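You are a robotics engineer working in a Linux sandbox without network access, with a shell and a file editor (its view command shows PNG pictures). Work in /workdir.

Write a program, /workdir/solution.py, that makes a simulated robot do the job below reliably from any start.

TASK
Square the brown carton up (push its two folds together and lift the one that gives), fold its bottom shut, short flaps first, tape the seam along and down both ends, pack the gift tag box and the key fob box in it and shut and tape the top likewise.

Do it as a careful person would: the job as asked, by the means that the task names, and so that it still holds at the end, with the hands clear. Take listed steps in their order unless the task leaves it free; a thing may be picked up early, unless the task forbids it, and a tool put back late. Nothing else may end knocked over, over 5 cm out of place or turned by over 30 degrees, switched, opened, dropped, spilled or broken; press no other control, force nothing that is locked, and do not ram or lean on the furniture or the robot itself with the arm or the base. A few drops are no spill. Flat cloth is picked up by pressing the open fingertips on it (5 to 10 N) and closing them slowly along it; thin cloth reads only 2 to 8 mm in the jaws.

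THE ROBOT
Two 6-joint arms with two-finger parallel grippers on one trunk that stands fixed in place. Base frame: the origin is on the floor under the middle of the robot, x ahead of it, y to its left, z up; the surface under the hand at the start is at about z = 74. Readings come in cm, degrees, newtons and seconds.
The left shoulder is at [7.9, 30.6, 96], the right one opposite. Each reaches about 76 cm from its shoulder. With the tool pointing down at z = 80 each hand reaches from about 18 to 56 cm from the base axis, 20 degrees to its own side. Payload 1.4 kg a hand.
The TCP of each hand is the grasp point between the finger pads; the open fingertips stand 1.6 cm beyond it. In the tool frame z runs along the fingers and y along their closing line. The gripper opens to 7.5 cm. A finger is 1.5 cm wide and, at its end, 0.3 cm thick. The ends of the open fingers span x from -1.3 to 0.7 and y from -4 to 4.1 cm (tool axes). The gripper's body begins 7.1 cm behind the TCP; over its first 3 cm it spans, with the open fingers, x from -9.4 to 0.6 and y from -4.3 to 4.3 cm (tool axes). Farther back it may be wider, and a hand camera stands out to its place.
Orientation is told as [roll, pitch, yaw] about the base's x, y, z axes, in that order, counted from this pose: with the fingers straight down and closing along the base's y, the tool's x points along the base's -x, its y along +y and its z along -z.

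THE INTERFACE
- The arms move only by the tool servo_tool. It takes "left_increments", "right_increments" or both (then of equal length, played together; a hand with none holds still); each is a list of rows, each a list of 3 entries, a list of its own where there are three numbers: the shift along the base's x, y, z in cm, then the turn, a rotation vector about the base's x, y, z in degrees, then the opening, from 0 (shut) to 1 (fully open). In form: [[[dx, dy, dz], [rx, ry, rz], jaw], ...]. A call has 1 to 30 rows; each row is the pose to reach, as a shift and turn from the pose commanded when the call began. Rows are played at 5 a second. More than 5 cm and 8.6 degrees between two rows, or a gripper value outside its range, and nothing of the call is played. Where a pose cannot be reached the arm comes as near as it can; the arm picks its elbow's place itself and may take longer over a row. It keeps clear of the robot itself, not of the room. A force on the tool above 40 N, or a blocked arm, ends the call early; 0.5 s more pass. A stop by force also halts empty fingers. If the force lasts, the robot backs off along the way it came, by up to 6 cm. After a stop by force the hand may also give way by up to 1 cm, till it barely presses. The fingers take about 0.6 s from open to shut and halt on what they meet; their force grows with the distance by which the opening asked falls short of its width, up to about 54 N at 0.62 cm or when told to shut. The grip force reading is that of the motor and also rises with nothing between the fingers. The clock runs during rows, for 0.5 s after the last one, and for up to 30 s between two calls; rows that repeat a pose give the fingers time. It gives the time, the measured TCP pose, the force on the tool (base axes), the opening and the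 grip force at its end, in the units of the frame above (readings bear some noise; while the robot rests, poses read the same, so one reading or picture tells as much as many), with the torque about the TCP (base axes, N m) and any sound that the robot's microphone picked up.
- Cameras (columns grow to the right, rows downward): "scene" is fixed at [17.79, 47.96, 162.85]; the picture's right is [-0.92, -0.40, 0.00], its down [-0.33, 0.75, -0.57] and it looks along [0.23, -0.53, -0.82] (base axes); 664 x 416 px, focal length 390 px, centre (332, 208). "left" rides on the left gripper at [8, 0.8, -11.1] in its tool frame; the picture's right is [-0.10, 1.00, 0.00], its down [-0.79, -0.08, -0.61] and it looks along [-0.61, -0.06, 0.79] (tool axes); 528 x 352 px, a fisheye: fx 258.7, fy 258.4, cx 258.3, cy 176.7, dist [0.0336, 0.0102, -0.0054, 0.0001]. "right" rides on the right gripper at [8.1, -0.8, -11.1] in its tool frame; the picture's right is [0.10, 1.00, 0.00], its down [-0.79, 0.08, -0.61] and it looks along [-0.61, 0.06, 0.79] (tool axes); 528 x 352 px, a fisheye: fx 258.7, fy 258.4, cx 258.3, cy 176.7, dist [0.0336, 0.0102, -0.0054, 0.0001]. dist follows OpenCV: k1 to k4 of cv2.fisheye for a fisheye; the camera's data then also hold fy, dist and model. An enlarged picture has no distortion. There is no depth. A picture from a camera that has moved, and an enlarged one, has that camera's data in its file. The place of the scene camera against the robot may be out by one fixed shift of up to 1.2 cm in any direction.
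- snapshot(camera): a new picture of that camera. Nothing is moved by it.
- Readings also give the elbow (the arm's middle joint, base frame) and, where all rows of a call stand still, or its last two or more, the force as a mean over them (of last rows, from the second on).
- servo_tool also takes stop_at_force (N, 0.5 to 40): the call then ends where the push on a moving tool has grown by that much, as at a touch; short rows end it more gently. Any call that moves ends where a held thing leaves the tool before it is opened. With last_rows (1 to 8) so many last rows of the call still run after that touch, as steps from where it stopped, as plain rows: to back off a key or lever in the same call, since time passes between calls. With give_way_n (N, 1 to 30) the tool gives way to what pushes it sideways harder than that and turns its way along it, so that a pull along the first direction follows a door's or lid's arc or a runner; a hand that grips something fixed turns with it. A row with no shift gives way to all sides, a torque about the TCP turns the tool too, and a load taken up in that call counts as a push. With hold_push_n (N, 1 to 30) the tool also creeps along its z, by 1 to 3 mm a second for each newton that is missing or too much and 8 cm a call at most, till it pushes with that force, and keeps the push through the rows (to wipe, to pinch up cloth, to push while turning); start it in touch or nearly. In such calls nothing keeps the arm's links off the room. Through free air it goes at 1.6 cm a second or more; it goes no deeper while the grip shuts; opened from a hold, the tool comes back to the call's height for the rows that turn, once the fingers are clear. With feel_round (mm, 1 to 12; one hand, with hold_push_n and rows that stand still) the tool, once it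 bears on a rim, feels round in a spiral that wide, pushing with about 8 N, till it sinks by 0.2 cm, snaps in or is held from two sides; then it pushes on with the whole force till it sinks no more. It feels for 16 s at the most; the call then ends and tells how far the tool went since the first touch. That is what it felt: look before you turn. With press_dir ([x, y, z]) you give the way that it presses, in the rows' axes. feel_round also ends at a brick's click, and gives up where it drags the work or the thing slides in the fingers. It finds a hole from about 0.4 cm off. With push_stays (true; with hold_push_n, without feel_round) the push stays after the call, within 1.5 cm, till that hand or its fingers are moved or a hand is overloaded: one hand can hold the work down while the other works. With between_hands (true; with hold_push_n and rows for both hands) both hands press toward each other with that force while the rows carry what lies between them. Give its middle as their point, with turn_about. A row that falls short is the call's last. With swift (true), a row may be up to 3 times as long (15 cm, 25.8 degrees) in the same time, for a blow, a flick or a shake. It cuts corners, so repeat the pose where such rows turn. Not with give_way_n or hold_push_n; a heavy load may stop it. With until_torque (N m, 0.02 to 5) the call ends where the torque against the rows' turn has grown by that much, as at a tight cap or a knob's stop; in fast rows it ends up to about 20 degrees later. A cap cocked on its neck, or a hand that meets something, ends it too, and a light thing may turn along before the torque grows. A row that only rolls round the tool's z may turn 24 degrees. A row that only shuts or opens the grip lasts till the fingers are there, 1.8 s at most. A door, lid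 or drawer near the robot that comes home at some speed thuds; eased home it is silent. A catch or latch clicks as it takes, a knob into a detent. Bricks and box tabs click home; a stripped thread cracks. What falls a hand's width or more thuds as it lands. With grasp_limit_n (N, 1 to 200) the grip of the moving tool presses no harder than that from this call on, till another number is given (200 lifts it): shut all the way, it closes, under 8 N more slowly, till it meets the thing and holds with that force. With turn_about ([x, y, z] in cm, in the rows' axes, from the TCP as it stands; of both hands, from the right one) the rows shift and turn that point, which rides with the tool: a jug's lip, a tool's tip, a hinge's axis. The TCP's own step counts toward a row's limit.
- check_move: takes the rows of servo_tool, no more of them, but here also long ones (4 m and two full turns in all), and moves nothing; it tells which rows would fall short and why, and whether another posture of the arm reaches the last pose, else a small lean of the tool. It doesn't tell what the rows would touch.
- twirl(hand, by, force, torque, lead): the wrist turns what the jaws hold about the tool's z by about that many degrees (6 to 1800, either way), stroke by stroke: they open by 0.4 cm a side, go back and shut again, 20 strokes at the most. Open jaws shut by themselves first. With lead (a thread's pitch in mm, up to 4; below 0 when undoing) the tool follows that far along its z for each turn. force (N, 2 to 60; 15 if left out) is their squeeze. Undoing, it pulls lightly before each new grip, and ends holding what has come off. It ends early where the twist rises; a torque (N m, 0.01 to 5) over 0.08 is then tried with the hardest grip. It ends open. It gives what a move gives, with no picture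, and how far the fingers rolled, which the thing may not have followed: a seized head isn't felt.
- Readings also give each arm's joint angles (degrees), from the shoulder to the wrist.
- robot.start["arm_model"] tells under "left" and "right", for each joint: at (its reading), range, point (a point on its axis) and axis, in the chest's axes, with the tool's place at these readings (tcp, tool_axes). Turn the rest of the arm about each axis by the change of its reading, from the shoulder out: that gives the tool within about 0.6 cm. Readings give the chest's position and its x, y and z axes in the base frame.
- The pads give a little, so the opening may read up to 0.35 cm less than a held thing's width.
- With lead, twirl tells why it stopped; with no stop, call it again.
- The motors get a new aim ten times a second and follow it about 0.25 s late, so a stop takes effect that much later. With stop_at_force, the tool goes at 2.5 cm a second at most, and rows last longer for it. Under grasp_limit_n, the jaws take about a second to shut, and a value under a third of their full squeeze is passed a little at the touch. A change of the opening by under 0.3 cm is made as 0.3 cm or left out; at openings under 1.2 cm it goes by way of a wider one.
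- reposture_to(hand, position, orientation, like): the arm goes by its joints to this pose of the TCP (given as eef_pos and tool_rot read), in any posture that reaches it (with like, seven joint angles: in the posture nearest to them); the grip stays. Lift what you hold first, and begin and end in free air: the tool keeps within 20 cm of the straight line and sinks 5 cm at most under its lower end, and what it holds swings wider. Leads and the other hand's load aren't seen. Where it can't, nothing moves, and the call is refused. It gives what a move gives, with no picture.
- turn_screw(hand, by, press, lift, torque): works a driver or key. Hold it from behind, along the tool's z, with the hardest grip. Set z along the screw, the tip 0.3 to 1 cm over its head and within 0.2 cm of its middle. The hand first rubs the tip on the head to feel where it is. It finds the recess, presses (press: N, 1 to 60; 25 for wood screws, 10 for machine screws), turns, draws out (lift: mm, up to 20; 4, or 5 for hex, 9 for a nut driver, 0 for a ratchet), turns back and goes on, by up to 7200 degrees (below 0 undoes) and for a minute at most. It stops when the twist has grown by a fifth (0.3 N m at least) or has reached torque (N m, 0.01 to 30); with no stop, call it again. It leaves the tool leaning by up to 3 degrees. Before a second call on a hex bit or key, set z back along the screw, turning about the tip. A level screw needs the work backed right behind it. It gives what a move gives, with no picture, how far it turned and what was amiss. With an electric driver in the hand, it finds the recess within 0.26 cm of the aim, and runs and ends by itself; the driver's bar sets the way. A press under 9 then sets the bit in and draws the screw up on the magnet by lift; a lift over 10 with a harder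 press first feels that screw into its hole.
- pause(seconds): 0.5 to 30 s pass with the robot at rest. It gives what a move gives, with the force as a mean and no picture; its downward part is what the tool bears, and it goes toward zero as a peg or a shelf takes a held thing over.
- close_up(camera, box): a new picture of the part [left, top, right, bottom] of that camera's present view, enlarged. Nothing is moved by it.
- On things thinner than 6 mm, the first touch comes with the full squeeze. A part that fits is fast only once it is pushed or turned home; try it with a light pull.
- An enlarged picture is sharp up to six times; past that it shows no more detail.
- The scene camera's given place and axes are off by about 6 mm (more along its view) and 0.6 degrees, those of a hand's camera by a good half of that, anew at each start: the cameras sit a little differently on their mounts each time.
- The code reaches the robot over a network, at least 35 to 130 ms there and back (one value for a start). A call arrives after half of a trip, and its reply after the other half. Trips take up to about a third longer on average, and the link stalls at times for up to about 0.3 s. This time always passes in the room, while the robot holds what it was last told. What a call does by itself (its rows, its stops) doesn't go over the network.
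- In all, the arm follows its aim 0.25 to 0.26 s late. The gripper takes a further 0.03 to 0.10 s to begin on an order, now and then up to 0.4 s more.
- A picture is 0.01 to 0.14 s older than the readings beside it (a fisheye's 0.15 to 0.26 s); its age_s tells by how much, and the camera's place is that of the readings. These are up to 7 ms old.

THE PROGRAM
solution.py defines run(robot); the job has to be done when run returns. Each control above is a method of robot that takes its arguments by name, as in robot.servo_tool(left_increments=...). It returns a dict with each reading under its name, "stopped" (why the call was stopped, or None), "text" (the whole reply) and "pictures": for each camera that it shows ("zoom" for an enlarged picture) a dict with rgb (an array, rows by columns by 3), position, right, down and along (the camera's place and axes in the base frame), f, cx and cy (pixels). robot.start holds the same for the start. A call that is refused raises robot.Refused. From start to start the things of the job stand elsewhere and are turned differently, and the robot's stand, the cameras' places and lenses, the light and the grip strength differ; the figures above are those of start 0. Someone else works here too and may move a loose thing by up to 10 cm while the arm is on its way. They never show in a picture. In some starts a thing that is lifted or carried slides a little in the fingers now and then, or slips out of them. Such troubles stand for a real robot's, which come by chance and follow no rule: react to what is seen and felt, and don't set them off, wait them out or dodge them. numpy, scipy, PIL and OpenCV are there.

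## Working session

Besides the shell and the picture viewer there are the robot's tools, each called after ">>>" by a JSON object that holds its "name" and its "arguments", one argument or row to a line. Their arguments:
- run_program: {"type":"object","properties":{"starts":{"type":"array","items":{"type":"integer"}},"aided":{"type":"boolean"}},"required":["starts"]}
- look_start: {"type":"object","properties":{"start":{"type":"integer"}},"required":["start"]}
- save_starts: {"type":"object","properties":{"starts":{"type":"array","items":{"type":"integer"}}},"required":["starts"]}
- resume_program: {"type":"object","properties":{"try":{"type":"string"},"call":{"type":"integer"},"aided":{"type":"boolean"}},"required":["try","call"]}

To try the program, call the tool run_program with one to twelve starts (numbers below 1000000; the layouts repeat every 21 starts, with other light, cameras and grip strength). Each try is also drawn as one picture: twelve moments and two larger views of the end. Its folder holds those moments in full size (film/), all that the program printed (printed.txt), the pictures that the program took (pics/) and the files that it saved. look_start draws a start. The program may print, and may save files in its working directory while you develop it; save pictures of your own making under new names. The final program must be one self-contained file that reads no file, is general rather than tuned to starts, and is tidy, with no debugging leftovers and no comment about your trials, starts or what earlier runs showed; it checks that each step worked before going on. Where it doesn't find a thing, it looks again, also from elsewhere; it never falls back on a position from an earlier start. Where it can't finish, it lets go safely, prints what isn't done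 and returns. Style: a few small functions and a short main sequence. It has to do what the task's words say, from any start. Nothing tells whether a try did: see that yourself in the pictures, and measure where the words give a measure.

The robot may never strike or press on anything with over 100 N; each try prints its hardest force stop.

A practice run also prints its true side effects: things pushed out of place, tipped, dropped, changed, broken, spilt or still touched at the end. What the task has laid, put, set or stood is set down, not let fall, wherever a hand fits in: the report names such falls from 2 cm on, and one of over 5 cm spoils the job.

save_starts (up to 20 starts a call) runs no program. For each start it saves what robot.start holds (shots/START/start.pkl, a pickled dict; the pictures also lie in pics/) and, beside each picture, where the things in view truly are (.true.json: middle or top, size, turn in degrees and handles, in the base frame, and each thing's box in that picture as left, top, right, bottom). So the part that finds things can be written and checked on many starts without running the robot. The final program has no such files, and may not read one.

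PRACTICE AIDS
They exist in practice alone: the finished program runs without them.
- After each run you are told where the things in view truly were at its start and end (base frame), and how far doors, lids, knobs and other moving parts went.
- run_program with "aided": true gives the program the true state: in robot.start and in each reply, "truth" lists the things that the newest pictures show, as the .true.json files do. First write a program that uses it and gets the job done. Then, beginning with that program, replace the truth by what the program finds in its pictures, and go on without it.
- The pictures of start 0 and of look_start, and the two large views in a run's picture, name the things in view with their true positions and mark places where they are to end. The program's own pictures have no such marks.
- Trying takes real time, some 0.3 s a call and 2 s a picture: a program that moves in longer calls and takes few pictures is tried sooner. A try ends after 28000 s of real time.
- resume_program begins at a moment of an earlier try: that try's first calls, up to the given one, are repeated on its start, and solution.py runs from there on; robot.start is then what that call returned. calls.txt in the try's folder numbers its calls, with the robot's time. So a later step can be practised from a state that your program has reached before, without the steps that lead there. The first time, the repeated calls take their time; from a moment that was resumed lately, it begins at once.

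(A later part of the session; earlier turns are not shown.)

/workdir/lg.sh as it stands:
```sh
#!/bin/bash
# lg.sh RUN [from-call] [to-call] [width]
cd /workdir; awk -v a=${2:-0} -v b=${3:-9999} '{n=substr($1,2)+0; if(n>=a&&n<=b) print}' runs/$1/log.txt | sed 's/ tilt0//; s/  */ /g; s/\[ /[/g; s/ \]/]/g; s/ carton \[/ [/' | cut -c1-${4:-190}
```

>>> {"name": "run_program", "arguments": {
  "starts": [33,35,36,38,39,40],
  "aided": true
}}

```text
start 33: the program ran to its end; ended at 880 s after 467 calls; force stops 0; side effects: none; picture: runs/125_start33/film.png
truly, at the start (base frame, cm): brown carton middle [47.9, -15.3, 74.2], turned -79.0 degrees; gift tag box middle [63.3, -0.5, 77.7], turned 82.0 degrees; brown carton inside top [43.6, -16.1, 81.8], turned -79.0 degrees; key fob box middle [51.3, 10.9, 77.0], turned -20.0 degrees; brown carton front bottom flap middle [39.2, -17.0, 74.2], turned to 0.0 degrees (shut 90.0, open 0.0); brown carton left bottom flap middle [38.9, -13.4, 74.8], turned to 0.0 degrees (shut 90.0, open 0.0); brown carton back bottom flap middle [42.0, -31.7, 75.1], turned to 0.0 degrees (shut 90.0, open 0.0); brown carton left wall middle [47.3, -11.8, 74.8], turned to 2.0 degrees (shut 90.0, open 0.0); brown carton back wall middle [50.7, -30.0, 75.1], turned to 178.0 degrees (shut 90.0, open 0.0); brown carton left top flap middle [55.6, -10.3, 74.8], turned to 0.0 degrees (shut 90.0, open 0.0); brown carton front top flap middle [56.7, -13.6, 74.2], turned to 0.0 degrees (shut 90.0, open 0.0); brown carton back top flap middle [59.5, -28.4, 75.1], turned to 0.0 degrees (shut 90.0, open 0.0); blue tape gun middle [51.2, -56.3, 76.9], turned 8.0 degrees
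truly, at the end (base frame, cm): brown carton middle [34.8, -1.9, 79.2], turned 91.0 degrees; gift tag box middle [41.9, 14.7, 77.7], turned 91.0 degrees; key fob box middle [60.6, 21.4, 77.0], turned 78.0 degrees; brown carton left top flap middle [42.6, -12.6, 87.7], turned to 1.3 degrees (shut 90.0, open 0.0); brown carton right top flap middle [42.3, 9.7, 87.7], turned to -0.0 degrees (shut 90.0, open 0.0); brown carton front top flap middle [34.8, -1.9, 88.1], turned to 0.1 degrees (shut 90.0, open 0.0); brown carton left wall middle [42.6, -12.6, 79.2], turned to 87.4 degrees (shut 90.0, open 0.0); brown carton right wall middle [42.3, 9.7, 79.2], turned to 87.4 degrees (shut 90.0, open 0.0); brown carton back top flap middle [50.1, -1.0, 88.1], turned to 0.1 degrees (shut 90.0, open 0.0); brown carton left bottom flap middle [42.4, -8.8, 75.0], turned to 96.3 degrees (shut 90.0, open 0.0); brown carton right bottom flap middle [42.5, 5.9, 75.0], turned to 96.4 degrees (shut 90.0, open 0.0); brown carton front bottom flap middle [38.6, -1.8, 74.2], turned to 90.3 degrees (shut 90.0, open 0.0)
truly, parts that move: brown carton front bottom flap turns from 90 (shut) to 0 (open) degrees: 0 at the start, -0.4 to 90.5 on the way, 90.3 at the end; brown carton left bottom flap turns from 90 (shut) to 0 (open) degrees: 0 at the start, 0 to 166.9 on the way, 96.3 at the end; brown carton back bottom flap turns from 90 (shut) to 0 (open) degrees: 0 at the start, -2.7 to 90.6 on the way, 90.4 at the end; brown carton left wall turns from 90 (shut) to 0 (open) degrees: 2 at the start, 2 to 135 on the way, 87.4 at the end; brown carton back wall turns from 90 (shut) to 0 (open) degrees: 178 at the start, 45 to 178 on the way, 92.6 at the end; brown carton left top flap turns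 from 90 (shut) to 0 (open) degrees: 0 at the start, 0 to 2.8 on the way, 1.3 at the end; brown carton front top flap turns from 90 (shut) to 0 (open) degrees: 0 at the start, -1.5 to 1.6 on the way, 0.1 at the end; brown carton back top flap turns from 90 (shut) to 0 (open) degrees: 0 at the start, -1.2 to 3.6 on the way, 0.1 at the end
[145] Trouble: stopped in row 13 (right hand): the held thing left the tool; the commanded pose is now the measured one
[242] Trouble: a short flap has sprung up
[434] Trouble: the gift tag box isn't in the fingers
[450] Trouble: no hand can move the gift tag box
[467] Not done: packing the boxes, folding the top shut, taping the top

start 35: the program ran to its end; ended at 1239 s after 630 calls; force stops 0; side effects: none; picture: runs/125_start35/film.png
truly, at the start (base frame, cm): brown carton middle [53.4, -17.6, 74.2], turned -114.0 degrees; gift tag box middle [58.2, 3.5, 77.7], turned -94.0 degrees; brown carton inside top [49.4, -15.8, 81.8], turned -114.0 degrees; key fob box middle [60.5, 15.1, 77.0], turned 65.0 degrees; brown carton back bottom flap middle [39.2, -27.6, 75.1], turned to 0.0 degrees (shut 90.0, open 0.0); brown carton right bottom flap middle [38.1, -31.0, 74.4], turned to -0.0 degrees (shut 90.0, open 0.0); brown carton front bottom flap middle [45.3, -14.0, 74.2], turned to 0.0 degrees (shut 90.0, open 0.0); brown carton back wall middle [47.3, -31.3, 75.1], turned to 178.0 degrees (shut 90.0, open 0.0); brown carton left bottom flap middle [47.1, -10.9, 74.8], turned to 0.0 degrees (shut 90.0, open 0.0); brown carton left wall middle [54.9, -14.4, 74.8], turned to 2.0 degrees (shut 90.0, open 0.0); brown carton back top flap middle [55.4, -34.9, 75.1], turned to 0.0 degrees (shut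 90.0, open 0.0); brown carton front top flap middle [61.5, -21.3, 74.2], turned to 0.0 degrees (shut 90.0, open 0.0); brown carton left top flap middle [62.6, -17.9, 74.8], turned to 0.0 degrees (shut 90.0, open 0.0)
truly, at the end (base frame, cm): brown carton middle [42.0, -11.1, 79.2], turned 161.0 degrees; brown carton front top flap middle [43.3, -7.5, 84.3], turned to 90.1 degrees (shut 90.0, open 0.0); brown carton right top flap middle [37.5, -1.4, 83.3], turned to 99.9 degrees (shut 90.0, open 0.0); brown carton right wall middle [33.9, -0.2, 79.2], turned to 89.3 degrees (shut 90.0, open 0.0); brown carton back top flap middle [45.7, -0.2, 84.3], turned to 90.3 degrees (shut 90.0, open 0.0); brown carton left top flap middle [51.4, -6.3, 83.9], turned to 90.0 degrees (shut 90.0, open 0.0); brown carton back wall middle [46.9, 3.4, 79.2], turned to 90.7 degrees (shut 90.0, open 0.0)
truly, parts that move: brown carton back bottom flap turns from 90 (shut) to 0 (open) degrees: 0 at the start, -0.3 to 90.5 on the way, 90 at the end; brown carton right bottom flap turns from 90 (shut) to 0 (open) degrees: -0 at the start, -0 to 167.6 on the way, 92 at the end; brown carton front bottom flap turns from 90 (shut) to 0 (open) degrees: 0 at the start, -0.3 to 90.4 on the way, 90 at the end; brown carton back wall turns from 90 (shut) to 0 (open) degrees: 178 at the start, 45 to 178 on the way, 90.7 at the end; brown carton left bottom flap turns from 90 (shut) to 0 (open) degrees: 0 at the start, 0 to 167.4 on the way, 89.7 at the end; brown carton left wall turns from 90 (shut) to 0 (open) degrees: 2 at the start, 2 to 135 on the way, 89.3 at the end; brown carton back top flap turns from 90 (shut) to 0 (open) degrees: 0 at the start, -2 to 90.4 on the way, 90.3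 at the end; brown carton front top flap turns from 90 (shut) to 0 (open) degrees: 0 at the start, -1.8 to 90.3 on the way, 90.1 at the end
[236] Trouble: the brown carton may have been moved
[399] Trouble: the brown carton may have been moved
[487] Trouble: the brown carton may have been moved
[630] Done.

start 36: the program ran to its end; ended at 1134 s after 576 calls; force stops 0; side effects: none; picture: runs/125_start36/film.png
truly, at the start (base frame, cm): brown carton middle [46.3, -16.1, 74.2], turned -107.0 degrees; gift tag box middle [55.7, 4.8, 77.7], turned -92.0 degrees; brown carton inside top [42.1, -14.8, 81.8], turned -107.0 degrees; key fob box middle [57.9, 16.3, 77.0], turned -48.0 degrees; brown carton right bottom flap middle [32.7, -31.2, 74.4], turned to -0.0 degrees (shut 90.0, open 0.0); brown carton back bottom flap middle [33.4, -27.8, 75.1], turned to 0.0 degrees (shut 90.0, open 0.0); brown carton right wall middle [40.8, -33.8, 74.4], turned to 2.0 degrees (shut 90.0, open 0.0); brown carton back wall middle [41.9, -30.4, 75.1], turned to 178.0 degrees (shut 90.0, open 0.0); brown carton back top flap middle [50.3, -33.0, 75.1], turned to 0.0 degrees (shut 90.0, open 0.0); blue tape gun middle [55.5, -56.7, 76.9], turned 8.0 degrees; brown carton front bottom flap middle [37.8, -13.5, 74.2], turned to 0.0 degrees (shut 90.0, open 0.0)
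truly, at the end (base frame, cm): brown carton middle [42.5, -9.8, 79.2], turned 161.0 degrees; brown carton front top flap middle [43.8, -6.2, 84.3], turned to 90.1 degrees (shut 90.0, open 0.0); brown carton right top flap middle [38.0, 0.0, 83.5], turned to 95.8 degrees (shut 90.0, open 0.0); brown carton right wall middle [34.4, 1.2, 79.2], turned to 89.2 degrees (shut 90.0, open 0.0); brown carton back top flap middle [46.2, 1.2, 84.3], turned to 90.3 degrees (shut 90.0, open 0.0); brown carton left top flap middle [51.9, -5.0, 83.9], turned to 90.0 degrees (shut 90.0, open 0.0); brown carton back wall middle [47.4, 4.8, 79.2], turned to 90.8 degrees (shut 90.0, open 0.0)
truly, parts that move: brown carton right bottom flap turns from 90 (shut) to 0 (open) degrees: -0 at the start, -0 to 167.5 on the way, 96.8 at the end; brown carton back bottom flap turns from 90 (shut) to 0 (open) degrees: 0 at the start, -3.6 to 90.6 on the way, 90 at the end; brown carton right wall turns from 90 (shut) to 0 (open) degrees: 2 at the start, 2 to 135 on the way, 89.2 at the end; brown carton back wall turns from 90 (shut) to 0 (open) degrees: 178 at the start, 45 to 178 on the way, 90.8 at the end; brown carton back top flap turns from 90 (shut) to 0 (open) degrees: 0 at the start, -1.1 to 90.4 on the way, 90.3 at the end; brown carton front bottom flap turns from 90 (shut) to 0 (open) degrees: 0 at the start, -1.1 to 90.6 on the way, 90 at the end; brown carton left bottom flap turns from 90 (shut) to 0 (open) degrees: 0 at the start, 0 to 168.1 on the way, 89.7 at the end; brown carton left wall turns from 90 (shut) to 0 (open) degrees: 2 at the start, 2 to 135 on the way, 89.2 at the end
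[224] Trouble: a short flap has sprung up
[576] Done.

start 38: the program ran to its end; ended at 907 s after 478 calls; force stops 0; side effects: none; picture: runs/125_start38/film.png
truly, at the start (base frame, cm): brown carton middle [47.9, -5.7, 74.2], turned -85.0 degrees; gift tag box middle [53.7, 12.8, 77.7], turned -113.0 degrees; brown carton inside top [43.4, -6.2, 81.8], turned -85.0 degrees; key fob box middle [55.2, 25.8, 77.0], turned -150.0 degrees; brown carton left bottom flap middle [39.1, -3.0, 74.8], turned to 0.0 degrees (shut 90.0, open 0.0); brown carton front bottom flap middle [39.0, -6.6, 74.2], turned to 0.0 degrees (shut 90.0, open 0.0); brown carton back bottom flap middle [40.5, -21.5, 75.1], turned to 0.0 degrees (shut 90.0, open 0.0); brown carton left wall middle [47.6, -2.2, 74.8], turned to 2.0 degrees (shut 90.0, open 0.0); brown carton back wall middle [49.3, -20.7, 75.1], turned to 178.0 degrees (shut 90.0, open 0.0); brown carton left top flap middle [56.0, -1.4, 74.8], turned to 0.0 degrees (shut 90.0, open 0.0); brown carton front top flap middle [56.7, -4.9, 74.2], turned to 0.0 degrees (shut 90.0, open 0.0); brown carton back top flap middle [58.1, -19.8, 75.1], turned to 0.0 degrees (shut 90.0, open 0.0)
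truly, at the end (base frame, cm): brown carton middle [41.5, -7.7, 86.6], turned -18.0 degrees; gift tag box middle [60.5, 12.4, 77.7], turned -101.0 degrees; brown carton inside top [43.8, -0.3, 91.1], turned -18.0 degrees; key fob box middle [60.5, 21.6, 77.0], turned -101.0 degrees; brown carton front bottom flap middle [42.6, -4.0, 91.7], turned to 90.4 degrees (shut 90.0, open 0.0); brown carton left bottom flap middle [37.0, 1.6, 91.0], turned to 95.0 degrees (shut 90.0, open 0.0); brown carton left wall middle [33.5, 3.0, 86.6], turned to 87.4 degrees (shut 90.0, open 0.0); brown carton back bottom flap middle [45.6, 3.1, 91.7], turned to 90.4 degrees (shut 90.0, open 0.0); brown carton back wall middle [46.8, 6.8, 86.6], turned to 92.6 degrees (shut 90.0, open 0.0); brown carton right bottom flap middle [51.2, -2.5, 91.0], turned to 94.7 degrees (shut 90.0, open 0.0); brown carton left top flap middle [33.5, 2.9, 78.2], turned to 0.9 degrees (shut 90.0, open 0.0); brown carton front top flap middle [41.5, -7.7, 77.8], turned to -0.3 degrees (shut 90.0, open 0.0); brown carton right wall middle [54.8, -3.8, 86.6], turned to 87.4 degrees (shut 90.0, open 0.0); brown carton back top flap middle [46.7, 6.7, 77.8], turned to 1.8 degrees (shut 90.0, open 0.0)
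truly, parts that move: brown carton left bottom flap turns from 90 (shut) to 0 (open) degrees: 0 at the start, 0 to 167.1 on the way, 95 at the end; brown carton front bottom flap turns from 90 (shut) to 0 (open) degrees: 0 at the start, -0.9 to 90.4 on the way, 90.4 at the end; brown carton back bottom flap turns from 90 (shut) to 0 (open) degrees: 0 at the start, -2.6 to 90.5 on the way, 90.4 at the end; brown carton left wall turns from 90 (shut) to 0 (open) degrees: 2 at the start, 2 to 135 on the way, 87.4 at the end; brown carton back wall turns from 90 (shut) to 0 (open) degrees: 178 at the start, 45 to 178 on the way, 92.6 at the end; brown carton left top flap turns from 90 (shut) to 0 (open) degrees: 0 at the start, 0 to 3.7 on the way, 0.9 at the end; brown carton front top flap turns from 90 (shut) to 0 (open) degrees: 0 at the start, -1.7 to 1.5 on the way, -0.3 at the end; brown carton back top flap turns from 90 (shut) to 0 (open) degrees: 0 at the start, -1 to 3.2 on the way, 1.8 at the end
[229] Trouble: the brown carton may have been moved
[296] Trouble: the tape gun has slid in the fingers
[414] Trouble: the brown carton may have been moved
[447] Trouble: the roller hasn't come over the far edge
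[461] Trouble: it didn't work to tape the seam
[478] Not done: taping the bottom, packing the boxes, folding the top shut, taping the top

start 39: the program ran to its end; ended at 1225 s after 626 calls; force stops 0; side effects: none; picture: runs/125_start39/film.png
truly, at the start (base frame, cm): gift tag box middle [58.6, 9.8, 77.7], turned 88.0 degrees; brown carton inside top [43.2, -9.1, 81.8], turned -93.0 degrees; key fob box middle [41.9, 20.6, 77.0], turned -88.0 degrees; brown carton back bottom flap middle [38.0, -23.8, 75.1], turned to 0.0 degrees (shut 90.0, open 0.0); brown carton front bottom flap middle [38.8, -8.9, 74.2], turned to 0.0 degrees (shut 90.0, open 0.0); brown carton left bottom flap middle [39.4, -5.4, 74.8], turned to 0.0 degrees (shut 90.0, open 0.0); brown carton right bottom flap middle [38.1, -27.4, 74.4], turned to -0.0 degrees (shut 90.0, open 0.0); brown carton back wall middle [46.8, -24.3, 75.1], turned to 178.0 degrees (shut 90.0, open 0.0); brown carton left wall middle [47.9, -5.9, 74.8], turned to 2.0 degrees (shut 90.0, open 0.0); brown carton right wall middle [46.6, -27.9, 74.4], turned to 2.0 degrees (shut 90.0, open 0.0); brown carton back top flap middle [55.7, -24.8, 75.1], turned to 0.0 degrees (shut 90.0, open 0.0); brown carton front top flap middle [56.5, -9.9, 74.2], turned to 0.0 degrees (shut 90.0, open 0.0); brown carton left top flap middle [56.3, -6.3, 74.8], turned to 0.0 degrees (shut 90.0, open 0.0)
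truly, at the end (base frame, cm): brown carton middle [42.1, -9.8, 79.2], turned 159.0 degrees; brown carton front top flap middle [43.5, -6.3, 84.3], turned to 90.2 degrees (shut 90.0, open 0.0); brown carton right top flap middle [37.9, 0.1, 83.3], turned to 99.4 degrees (shut 90.0, open 0.0); brown carton right wall middle [34.4, 1.5, 79.2], turned to 89.2 degrees (shut 90.0, open 0.0); brown carton back top flap middle [46.1, 1.0, 84.3], turned to 90.3 degrees (shut 90.0, open 0.0); brown carton left top flap middle [51.7, -5.4, 83.9], turned to 90.0 degrees (shut 90.0, open 0.0); brown carton back wall middle [47.5, 4.6, 79.2], turned to 90.8 degrees (shut 90.0, open 0.0)
truly, parts that move: brown carton back bottom flap turns from 90 (shut) to 0 (open) degrees: 0 at the start, -0.2 to 90.5 on the way, 90 at the end; brown carton front bottom flap turns from 90 (shut) to 0 (open) degrees: 0 at the start, 0 to 90.5 on the way, 90 at the end; brown carton left bottom flap turns from 90 (shut) to 0 (open) degrees: 0 at the start, 0 to 167.9 on the way, 89.7 at the end; brown carton right bottom flap turns from 90 (shut) to 0 (open) degrees: -0 at the start, -0 to 168 on the way, 92 at the end; brown carton back wall turns from 90 (shut) to 0 (open) degrees: 178 at the start, 45 to 178 on the way, 90.8 at the end; brown carton left wall turns from 90 (shut) to 0 (open) degrees: 2 at the start, 2 to 135 on the way, 89.2 at the end; brown carton right wall turns from 90 (shut) to 0 (open) degrees: 2 at the start, 2 to 135 on the way, 89.2 at the end; brown carton back top flap turns from 90 (shut) to 0 (open) degrees: 0 at the start, -1.1 to 90.3 on the way, 90.3 at the end
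[55] Trouble: left hand out of reach, approached as far as the arm can: row 1 (row 1: the arm can't take that pose from this posture; short by 0.0 cm and 4.0 degrees)
[216] Trouble: the brown carton may have been moved
[379] Trouble: the brown carton may have been moved
[464] Trouble: the brown carton may have been moved
[544] Trouble: the tape gun has slid in the fingers
[626] Done.

start 40: the program ran to its end; ended at 1062 s after 557 calls; force stops 0; side effects: none; picture: runs/125_start40/film.png
truly, at the start (base frame, cm): brown carton middle [46.3, -16.8, 74.2], turned -88.0 degrees; gift tag box middle [57.0, 0.8, 77.7], turned -85.0 degrees; brown carton inside top [41.9, -17.0, 81.8], turned -88.0 degrees; key fob box middle [49.4, 13.2, 77.0], turned 4.0 degrees; brown carton back bottom flap middle [38.0, -32.1, 75.1], turned to 0.0 degrees (shut 90.0, open 0.0); brown carton front bottom flap middle [37.5, -17.1, 74.2], turned to 0.0 degrees (shut 90.0, open 0.0); brown carton left bottom flap middle [37.7, -13.6, 74.8], turned to 0.0 degrees (shut 90.0, open 0.0); brown carton back wall middle [46.9, -31.8, 75.1], turned to 178.0 degrees (shut 90.0, open 0.0); brown carton left wall middle [46.2, -13.3, 74.8], turned to 2.0 degrees (shut 90.0, open 0.0); brown carton back top flap middle [55.7, -31.5, 75.1], turned to 0.0 degrees (shut 90.0, open 0.0); brown carton front top flap middle [55.2, -16.5, 74.2], turned to 0.0 degrees (shut 90.0, open 0.0); brown carton left top flap middle [54.7, -13.0, 74.8], turned to 0.0 degrees (shut 90.0, open 0.0)
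truly, at the end (base frame, cm): brown carton middle [42.7, -9.2, 79.2], turned 161.0 degrees; brown carton front top flap middle [44.0, -5.6, 84.3], turned to 90.2 degrees (shut 90.0, open 0.0); brown carton right top flap middle [38.2, 0.5, 83.6], turned to 95.3 degrees (shut 90.0, open 0.0); brown carton right wall middle [34.6, 1.8, 79.2], turned to 89.2 degrees (shut 90.0, open 0.0); brown carton back top flap middle [46.3, 1.8, 84.3], turned to 90.3 degrees (shut 90.0, open 0.0); brown carton left top flap middle [52.1, -4.4, 83.9], turned to 90.0 degrees (shut 90.0, open 0.0); brown carton back wall middle [47.6, 5.4, 79.2], turned to 90.8 degrees (shut 90.0, open 0.0)
truly, parts that move: brown carton back bottom flap turns from 90 (shut) to 0 (open) degrees: 0 at the start, -3.4 to 90.5 on the way, 90 at the end; brown carton front bottom flap turns from 90 (shut) to 0 (open) degrees: 0 at the start, 0 to 90.4 on the way, 90 at the end; brown carton left bottom flap turns from 90 (shut) to 0 (open) degrees: 0 at the start, 0 to 167.1 on the way, 89.7 at the end; brown carton back wall turns from 90 (shut) to 0 (open) degrees: 178 at the start, 45 to 178 on the way, 90.8 at the end; brown carton left wall turns from 90 (shut) to 0 (open) degrees: 2 at the start, 2 to 135 on the way, 89.2 at the end; brown carton back top flap turns from 90 (shut) to 0 (open) degrees: 0 at the start, -1.3 to 90.4 on the way, 90.3 at the end; brown carton front top flap turns from 90 (shut) to 0 (open) degrees: 0 at the start, -1.3 to 90.3 on the way, 90.2 at the end; brown carton left top flap turns from 90 (shut) to 0 (open) degrees: 0 at the start, 0 to 96.1 on the way, 90 at the end
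[557] Done.
```

```bash
cd /workdir; ./lg.sh 125_start33 135 160 190; echo; ./lg.sh 125_start33 230 245; echo; ./lg.sh 125_start33 410 470 190
```

```text
[137 223s] find<make_room #11 62/0.77 d0.3 gun [41.8 -59.6 7.4] err [-0.4 -0.3 -0.6] 
[142 232s] confirm<take #12 84/1.00 d0.2 gun [42. -59.6 7.9] err [-0.2 -0.3 -0.1] 
[145 241s] STOP carry<relocate stopped in row 13 (right hand): the held thing left the tool; the commanded pose is now the measured one
[145 241s] Trouble: stopped in row 13 (right hand): the held thing left the tool; the commanded pose is now the measured one
[152 249s] find<relocate #13 75/1.00 d3.1 gun [43.3 -56.8 -16.2] err [0.1 -0. -1.2] 
[157 260s] confirm<take #14 82/1.00 d0.3 gun [43.1 -57.1 -15.] err [-0.1 -0.3 -0.] 

[235 415s] confirm<fold_short_flaps #22 240/0.70 d0.1 st88,-2,0,-3 [41.6 -0.9 91.] err [0.2 0.1 -1.2] z86.6 th88 
[236 423s] fold_short_flaps l miss[-0.3 -0.1 0.6] r miss[-0.1 0.2 0.4] [41.6 -0.8 -87.9] z86.6 th88 RB167 LB167
[238 427s] fold_short_flaps l miss[-0.2 0.2 -0.6] r miss[-0.2 -0. -0.5] [41.6 -0.8 -87.9] z86.6 th88 RB107 LB107
[239 430s] fold_short_flaps l miss[0. 0. -0.3] [41.6 -0.8 -87.9] z86.6 th88 RB107 LB95
[242 433s] find<fold_far_flap #23 148/0.95 d1.1 st87,-5,1,41 [40.9 -0.1 89.1] err [-0.7 0.7 -3.] z86.6 th88 RB107 LB95
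[242 433s] Trouble: a short flap has sprung up

[414 788s] relocate<pack #44 78/1.00 d0.5 tag [43.3 20.7 -0.2] err [-0.1 -0.2 -0.2] z77.7
[418 792s] confirm<take_flap #45 101/0.98 d0.2 st93,2,1,5 [44.6 -1.8 177.1] err [-0.3 0. -1.3] z79.2 th87 FB90 RB96 BB90 LB96
[421 802s] drag_by_flap l miss[0.2 -0. 0.3] [42.4 -1.4 91.] z79.4 tilt1 th87 FB90 RB96 BB90 LB96
[429 810s] find<place_carton #46 254/0.84 d0.6 st93,-3,-2,-2 [42.5 -1.6 90.1] err [0. -0.1 -0.7] z79.2 th87 FB90 BB90 LB96
[432 815s] confirm<take #47 84/1.00 d0.1 tag [43.3 20.6 -0.4] err [-0.1 -0.3 -0.4] z77.7
[433 818s] MOVED gift tag box [43.4 20.9 180.] [41.9 14.8 181.] take<pack
[434 822s] Trouble: the gift tag box isn't in the fingers
[442 831s] find<pack #48 289/0.87 d0.3 st92,-3,1,-1 [42.3 -1.7 90.7] err [-0.2 -0.3 -0.1] z79.2 th87 FB90 RB96 BB90 LB96
[445 835s] find<pack #49 65/0.98 d6.3 tag [41.8 14.5 0.4] err [-0.1 -0.2 -0.6] z77.7
[448 839s] find<pack #50 111/0.97 d0.0 tag [41.8 14.5 0.9] err [-0.1 -0.2 -0.1] z77.7
[450 844s] Trouble: no hand can move the gift tag box
[457 856s] confirm<take #51 81/1.00 d0.3 gun [47.1 -46.3 -102.7] err [0.1 -0.5 0.3] 
[465 875s] relocate<tidy_up #52 76/0.97 d0.2 gun [42.2 -59.5 8.2] err [-0.2 -0.4 0.2] 
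[467 880s] Not done: packing the boxes, folding the top shut, taping the top
```

```bash
cd /workdir; ./lg.sh 125_start38 220 480 170 | grep -v -E "find<tape_shut.* gun|confirm<take #"
```

```text
[220 372s] fold_short_flaps l miss[-0.2 0. 0.4] r miss[-0.2 -0. 0.8] [41.9 -0.9 -90.2] z86.6 th90 RB167 LB167
[222 376s] fold_short_flaps l miss[-0.2 0.2 -0.5] r miss[-0.3 -0.2 -0.6] [41.8 -0.8 -90.] z86.6 th90 RB108 LB106
[223 379s] fold_short_flaps l miss[-0. 0.1 -0.1] [41.8 -0.8 -90.] z86.6 th90 RB108 LB95
[226 381s] find<fold_far_flap #21 171/0.91 d0.5 st90,-4,-1,98 [41.4 -0.6 89.2] err [-0.3 0.2 -0.7] z86.6 th90 RB108 LB95
[229 385s] NOT FOUND confirm<take_flap #22 1/0.01 d0.0 st90,-4,0,98 [41.4 -0.6 89.2] err [-0.3 0.2 -0.7] z86.6 th90 RB108 LB95
[229 385s] Trouble: the brown carton may have been moved
[237 395s] find<fold_far_flap #23 282/0.78 d0.6 st89,-3,-0,98 [41.7 -1.1 89.4] err [-0.1 -0.3 -0.6] z86.6 th90 RB95 LB95
[240 400s] confirm<take_flap #24 89/0.59 d1.7 st89,-1,0,99 [42.2 -2.7 86.9] err [0.4 -1.9 -3.1] z86.6 th90 RB95 LB95
[243 406s] crease l miss[-0.2 -0. 0.2] [40.9 -0.6 -91.1] z87.0 tilt2 th88 RB95 BB29 LB95
[246 414s] drag_by_flap l miss[-0.1 0.2 0.3] [50.5 -18.5 -83.5] z86.8 th87 RB95 BB29 LB95
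[247 417s] crease l miss[-0.3 -0.1 0.7] [50.8 -18.9 -84.5] z87.1 tilt3 th88 RB95 BB81 LB95
[249 424s] crease l miss[-0. 0. 0.] [50.8 -18.9 -83.4] z86.7 th88 RB95 BB44 LB95
[257 433s] find<fold_far_flap #25 253/0.83 d0.5 st87,42,-1,98 [51. -19.4 96.9] err [0.2 -0.6 0.3] z86.6 th88 RB95 BB44 LB95
[261 439s] confirm<take_flap #26 100/0.64 d2.0 st88,37,-9,98 [52.5 -20.8 95.3] err [1.7 -2. -1.3] z86.6 th88 RB95 BB44 LB95
[264 445s] drag_by_flap l miss[-0.3 0.1 0.4] [50.5 -18.9 -82.7] z86.7 th88 RB95 BB44 LB95
[265 446s] crease l miss[0.9 -0.1 1.8] [51.8 -18.8 -81.6] z87.7 tilt6 th91 FB19 RB95 BB44 LB95
[266 449s] crease l miss[0.3 0. 0.8] [51. -19. -82.1] z87.1 tilt3 th89 FB79 RB95 BB44 LB95
[268 457s] crease l miss[-0. 0.1 0.1] [50.7 -18.9 -83.1] z86.7 th88 FB43 RB95 BB44 LB95
[269 462s] drag_by_flap l miss[-0. 0. 0.2] [44.3 -2.3 -17.2] z86.8 tilt1 th87 FB43 RB95 BB44 LB95
[277 470s] find<fold_near_flap #27 277/0.87 d0.4 st88,58,44,98 [44.8 -2.3 161.7] err [0.2 -0.1 -0.6] z86.6 th87 FB43 RB95 BB44 LB95
[277 470s] ===== taping the bottom
[281 475s] confirm<shut_flaps #28 88/0.70 d0.4 st87,47,44,96 [45.1 -2.1 161.9] err [0.5 0.1 -0.4] z86.6 th87 FB43 RB95 BB44 LB95
[282 482s] shut_flaps l miss[-0.7 0.2 -0.3] [44.5 -2.1 -17.7] z86.6 th87 FB90 RB95 BB90 LB95
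[285 484s] find<shut_flaps #29 123/0.91 d0.0 st88,92,90,99 [44.8 -2.3 161.3] err [0.2 -0.2 -1.] z86.6 th87 FB90 RB95 BB90 LB95
[296 503s] seat 0.80 (array([9.4, 1.4, 1.9]), array([0. , -0.3, 2.6]))
[296 503s] Trouble: the tape gun has slid in the fingers
[310 533s] find<tape_shut #32 259/0.79 d1.2 st88,61,53,99 [43.8 -1.7 161.5] err [0.5 -0.2 -0.8] z86.6 th88 FB53 RB95 BB53 LB95
[314 539s] confirm<shut_flaps #33 81/0.76 d0.2 st87,55,57,99 [43.6 -1.6 161.2] err [0.3 -0.1 -1.] z86.6 th88 FB53 RB95 BB53 LB95
[315 546s] shut_flaps l miss[-0.9 0.3 -0.3] [43.3 -1.3 -17.9] z86.6 th87 FB90 RB95 BB90 BT3 LB95
[318 548s] find<shut_flaps #34 124/0.89 d0.4 st88,92,90,99 [43.5 -1.4 161.3] err [0.2 -0.2 -0.8] z86.6 th87 FB90 RB95 BB90 BT3 LB95
[329 567s] seat 0.94 (array([9.2, 1.4, 2.3]), array([-0.1, -0.2, 2.3]))
[330 571s] run_tape<tape_shut heard: rip
[330 571s] roller [-11.6 0.4 -4.5] push [5.4 -1.4 -0.7] axis [-0.1 0.4] slope 89 slack 22 [43.3 -1.3 -17.9] z86.6 th
[331 574s] run_tape<tape_shut heard: rip, rip
[331 574s] roller [-11.6 0.6 -0.8] push [5.5 -0.4 0.6] axis [0.1 0.8] slope 89 slack 22 [43.3 -1.2 -17.8] z86.6 th
[332 580s] run_tape<tape_shut heard: rip
[332 580s] roller [-10.1 0.3 1.1] push [-0. -0.4 -6.2] axis [-0.1 0.5] slope 88 slack 26 [43.3 -1.2 -17.9] z86.6 th
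[333 582s] roller [-8.5 0.1 1.] push [0.4 0.1 -6.] axis [0.6 0.1] slope 86 slack 32 [43.3 -1.2 -17.9] z86.6 th
[334 587s] run_tape l miss[0.1 -0. 0.] [43.3 -1.2 -17.9] z86.6 th87 FB90 RB95 BB90 BT3 LB95
[336 596s] run_tape<tape_shut heard: rip, rip, rip, rip
[337 602s] run_tape<tape_shut heard: rip, rip, rip, rip
[338 604s] run_tape<tape_shut heard: rip, rip
[338 604s] roller [10. 0.7 0.9] push [0.7 0.6 -5.4] axis [0.5 1.1] slope 44 slack 34 [43.3 -1.3 -17.8] z86.6 th
[340 610s] run_tape l miss[-0.4 0.4 -0.4] [43.3 -1.3 -17.9] z86.6 th87 FB90 RB95 BB90 LB95
[341 616s] roller [13. -0.2 -0.6] push [-0.4 -0.4 -0.4] axis [-0.2 -0.4] slope 44 slack 31 [43.3 -1.3 -17.9] z86.6 th
[342 618s] run_tape<tape_shut heard: rip
[342 618s] roller [10.5 -0.2 1.2] push [-4.2 1.5 -0.8] axis [1.6 -2.5] slope 40 slack 31 [43.7 -1.5 -16.4] z86.6 th
[343 621s] run_tape<tape_shut heard: snap
[343 621s] roller [5.9 1.5 1.1] push [-1.1 -0.6 -4.] axis [8.2 -5.2] slope 34 slack 24 [43.7 -1.5 -16.4] z86.6 th
[344 623s] run_tape<tape_shut heard: rip
[344 623s] roller [15. -0.2 -4.6] push [-0.8 -0.8 -1.] axis [0. -0.7] slope 44 slack 25 [43.7 -1.5 -16.4] z86.6 th
[345 627s] run_tape l miss[-0. 0. -0.2] [43.7 -1.6 -16.4] z86.6 th87 FB90 RB95 BB90 LB95
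[347 633s] run_tape<tape_shut heard: snap
[347 633s] roller [20.4 -0.2 4.3] push [-0.1 0.2 -0.1] axis [-0.1 -0.6] slope 75 slack 33 [43.6 -1.6 -16.4] z86.6 th
[360 656s] find<tape_shut #37 272/0.73 d0.5 st88,86,88,98 [43.8 -1.9 162.3] err [0.2 -0.3 -1.3] z86.6 th87 FB90 RB95 BB90 LB95
[364 663s] confirm<shut_flaps #38 96/0.76 d0.3 st88,89,88,98 [44.1 -1.6 162.9] err [0.4 -0.1 -0.7] z86.6 th87 FB90 RB95 BB90 LB95
[365 670s] shut_flaps l miss[-1.7 0.6 -0.4] [43.9 -0.9 -17.1] z86.6 th87 FB90 RB95 BB90 BT3 LB95
[368 672s] find<shut_flaps #39 118/0.83 d0.8 st88,90,92,98 [44.1 -1.1 162.2] err [0.2 -0.2 -0.6] z86.6 th87 FB90 BB90 BT3 LB95
[379 691s] seat 0.95 (array([9.1, 1.4, 2.4]), array([-0.3, -0.3, 2.2]))
[380 696s] run_tape<tape_shut heard: rip
[380 696s] roller [-11.7 0.3 -4.7] push [5.3 -0.3 -0.6] axis [-0.2 0.2] slope 89 slack 21 [43.9 -0.9 -17.1] z86.6 th
[381 698s] run_tape<tape_shut heard: rip
[381 698s] roller [-11.6 0.5 -0.5] push [5.5 -1.5 0.1] axis [0.1 0.9] slope 89 slack 21 [43.9 -0.9 -17.1] z86.6 th
[382 705s] run_tape<tape_shut heard: rip
[382 705s] roller [-10.1 0.4 0.9] push [0.1 -0.2 -5.9] axis [0.1 0.6] slope 88 slack 25 [43.9 -0.9 -17.1] z86.6 th
[383 706s] run_tape<tape_shut heard: rip
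[383 706s] roller [-8.3 0.2 0.9] push [0.4 0.2 -5.8] axis [0.7 0.3] slope 87 slack 32 [43.9 -0.9 -17.1] z86.6 th
[384 711s] run_tape l miss[0.1 0. 0.1] [43.9 -0.9 -17.2] z86.6 th87 FB90 RB95 BB90 LB95
[386 720s] run_tape<tape_shut heard: rip, rip, rip
[387 726s] run_tape<tape_shut heard: rip, rip, rip, rip
[388 729s] run_tape<tape_shut heard: rip, rip
[388 729s] roller [10. 0.5 0.8] push [1.2 1.4 -4.6] axis [0.4 1.2] slope 45 slack 34 [43.9 -1. -17.1] z86.6 th
[390 735s] run_tape l miss[-0.4 0.5 -0.4] [43.9 -1. -17.1] z86.6 th87 FB90 RB95 BB90 LB95
[391 741s] roller [13.1 -0.1 -0.8] push [-1. -0.9 -0.8] axis [-0.2 -0.4] slope 44 slack 31 [43.9 -1. -17.1] z86.6 th
[392 743s] run_tape<tape_shut heard: rip, snap
[392 743s] roller [7. 2.8 1.7] push [0. 0.5 0.3] axis [7.7 -0.3] slope 37 slack 31 [43.9 -1. -17.1] z86.6 th
[393 746s] roller [5.9 1.7 0.9] push [0.8 0.9 -1.8] axis [7.9 -4.8] slope 34 slack 24 [43.9 -1. -17.1] z86.6 th
[394 748s] run_tape<tape_shut heard: rip
[394 748s] roller [14.8 -0.2 -4.5] push [0.6 0.9 0.] axis [-0.2 -1.] slope 43 slack 25 [43.9 -1. -17.1] z86.6 th
[395 752s] run_tape l miss[-0.1 0.2 -0.4] [43.9 -1. -17.2] z86.6 th87 FB90 RB95 BB90 LB95
[397 758s] run_tape<tape_shut heard: snap
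[397 758s] roller [20.5 -0.1 4.1] push [-0.1 0.4 0.2] axis [-0.1 -0.4] slope 75 slack 33 [43.9 -1. -17.2] z86.6 th
[410 781s] find<tape_shut #42 270/0.71 d0.2 st88,85,89,98 [44.1 -1.3 161.8] err [0.2 -0.3 -1.] z86.6 th87 FB90 RB95 BB90 LB95
[414 788s] confirm<shut_flaps #43 100/0.68 d5.0 st88,97,88,98 [49. -2.5 163.2] err [5.1 -1.5 0.4] z86.6 th87 FB90 RB95 BB90 LB95
[414 788s] Trouble: the brown carton may have been moved
[425 802s] find<tape_shut #45 298/0.84 d0.2 st89,88,90,98 [44.1 -1.1 161.8] err [0.2 -0.1 -1.] z86.6 th87 FB90 BB90 LB95
[429 806s] confirm<shut_flaps #46 96/0.77 d0.1 st87,88,88,98 [44.2 -1.1 162.1] err [0.3 -0.1 -0.7] z86.6 th87 FB90 BB90 LB95
[430 813s] shut_flaps l miss[-1.8 0.6 -0.3] [44.1 -0.5 -17.5] z86.6 th87 FB90 BB90 LB95
[433 815s] find<shut_flaps #47 115/0.85 d0.5 st88,90,91,98 [44.3 -0.7 161.4] err [0.2 -0.2 -1.1] z86.6 th87 FB90 BB90 LB95
[444 834s] seat 0.52 (array([9.9, 1.4, 1.7]), array([0.6, -0.4, 2.3]))
[445 838s] roller [-11.7 0.2 -4.7] push [5.3 -0.1 -0.4] axis [-0.1 0.3] slope 89 slack 22 [44.1 -0.5 -17.5] z86.6 th
[446 841s] run_tape<tape_shut heard: rip, rip
[446 841s] roller [-11.6 0.4 -0.6] push [5.4 0.1 0.1] axis [0.1 0.5] slope 89 slack 22 [44.1 -0.5 -17.5] z86.6 th
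[447 847s] roller [-11.7 1.5 -1.9] push [2. 0.1 -0.9] axis [3.2 3.2] slope 87 slack 25 [44.1 -0.5 -17.5] z86.6 th
[447 847s] Trouble: the roller hasn't come over the far edge
[448 852s] travel<lay_back heard: snap
[461 872s] find<tape_shut #50 311/0.83 d0.3 st88,89,88,98 [44.6 -0.6 161.7] err [0.4 -0.1 -0.8] z86.6 th87 FB90 RB95 BB90 LB95
[461 872s] Trouble: it didn't work to tape the seam
[476 902s] relocate<tidy_up #52 78/1.00 d0.5 gun [47.4 -42.5 -15.9] err [-0.1 -0.6 0.1] 
[478 906s] Not done: taping the bottom, packing the boxes, folding the top shut, taping the top
```

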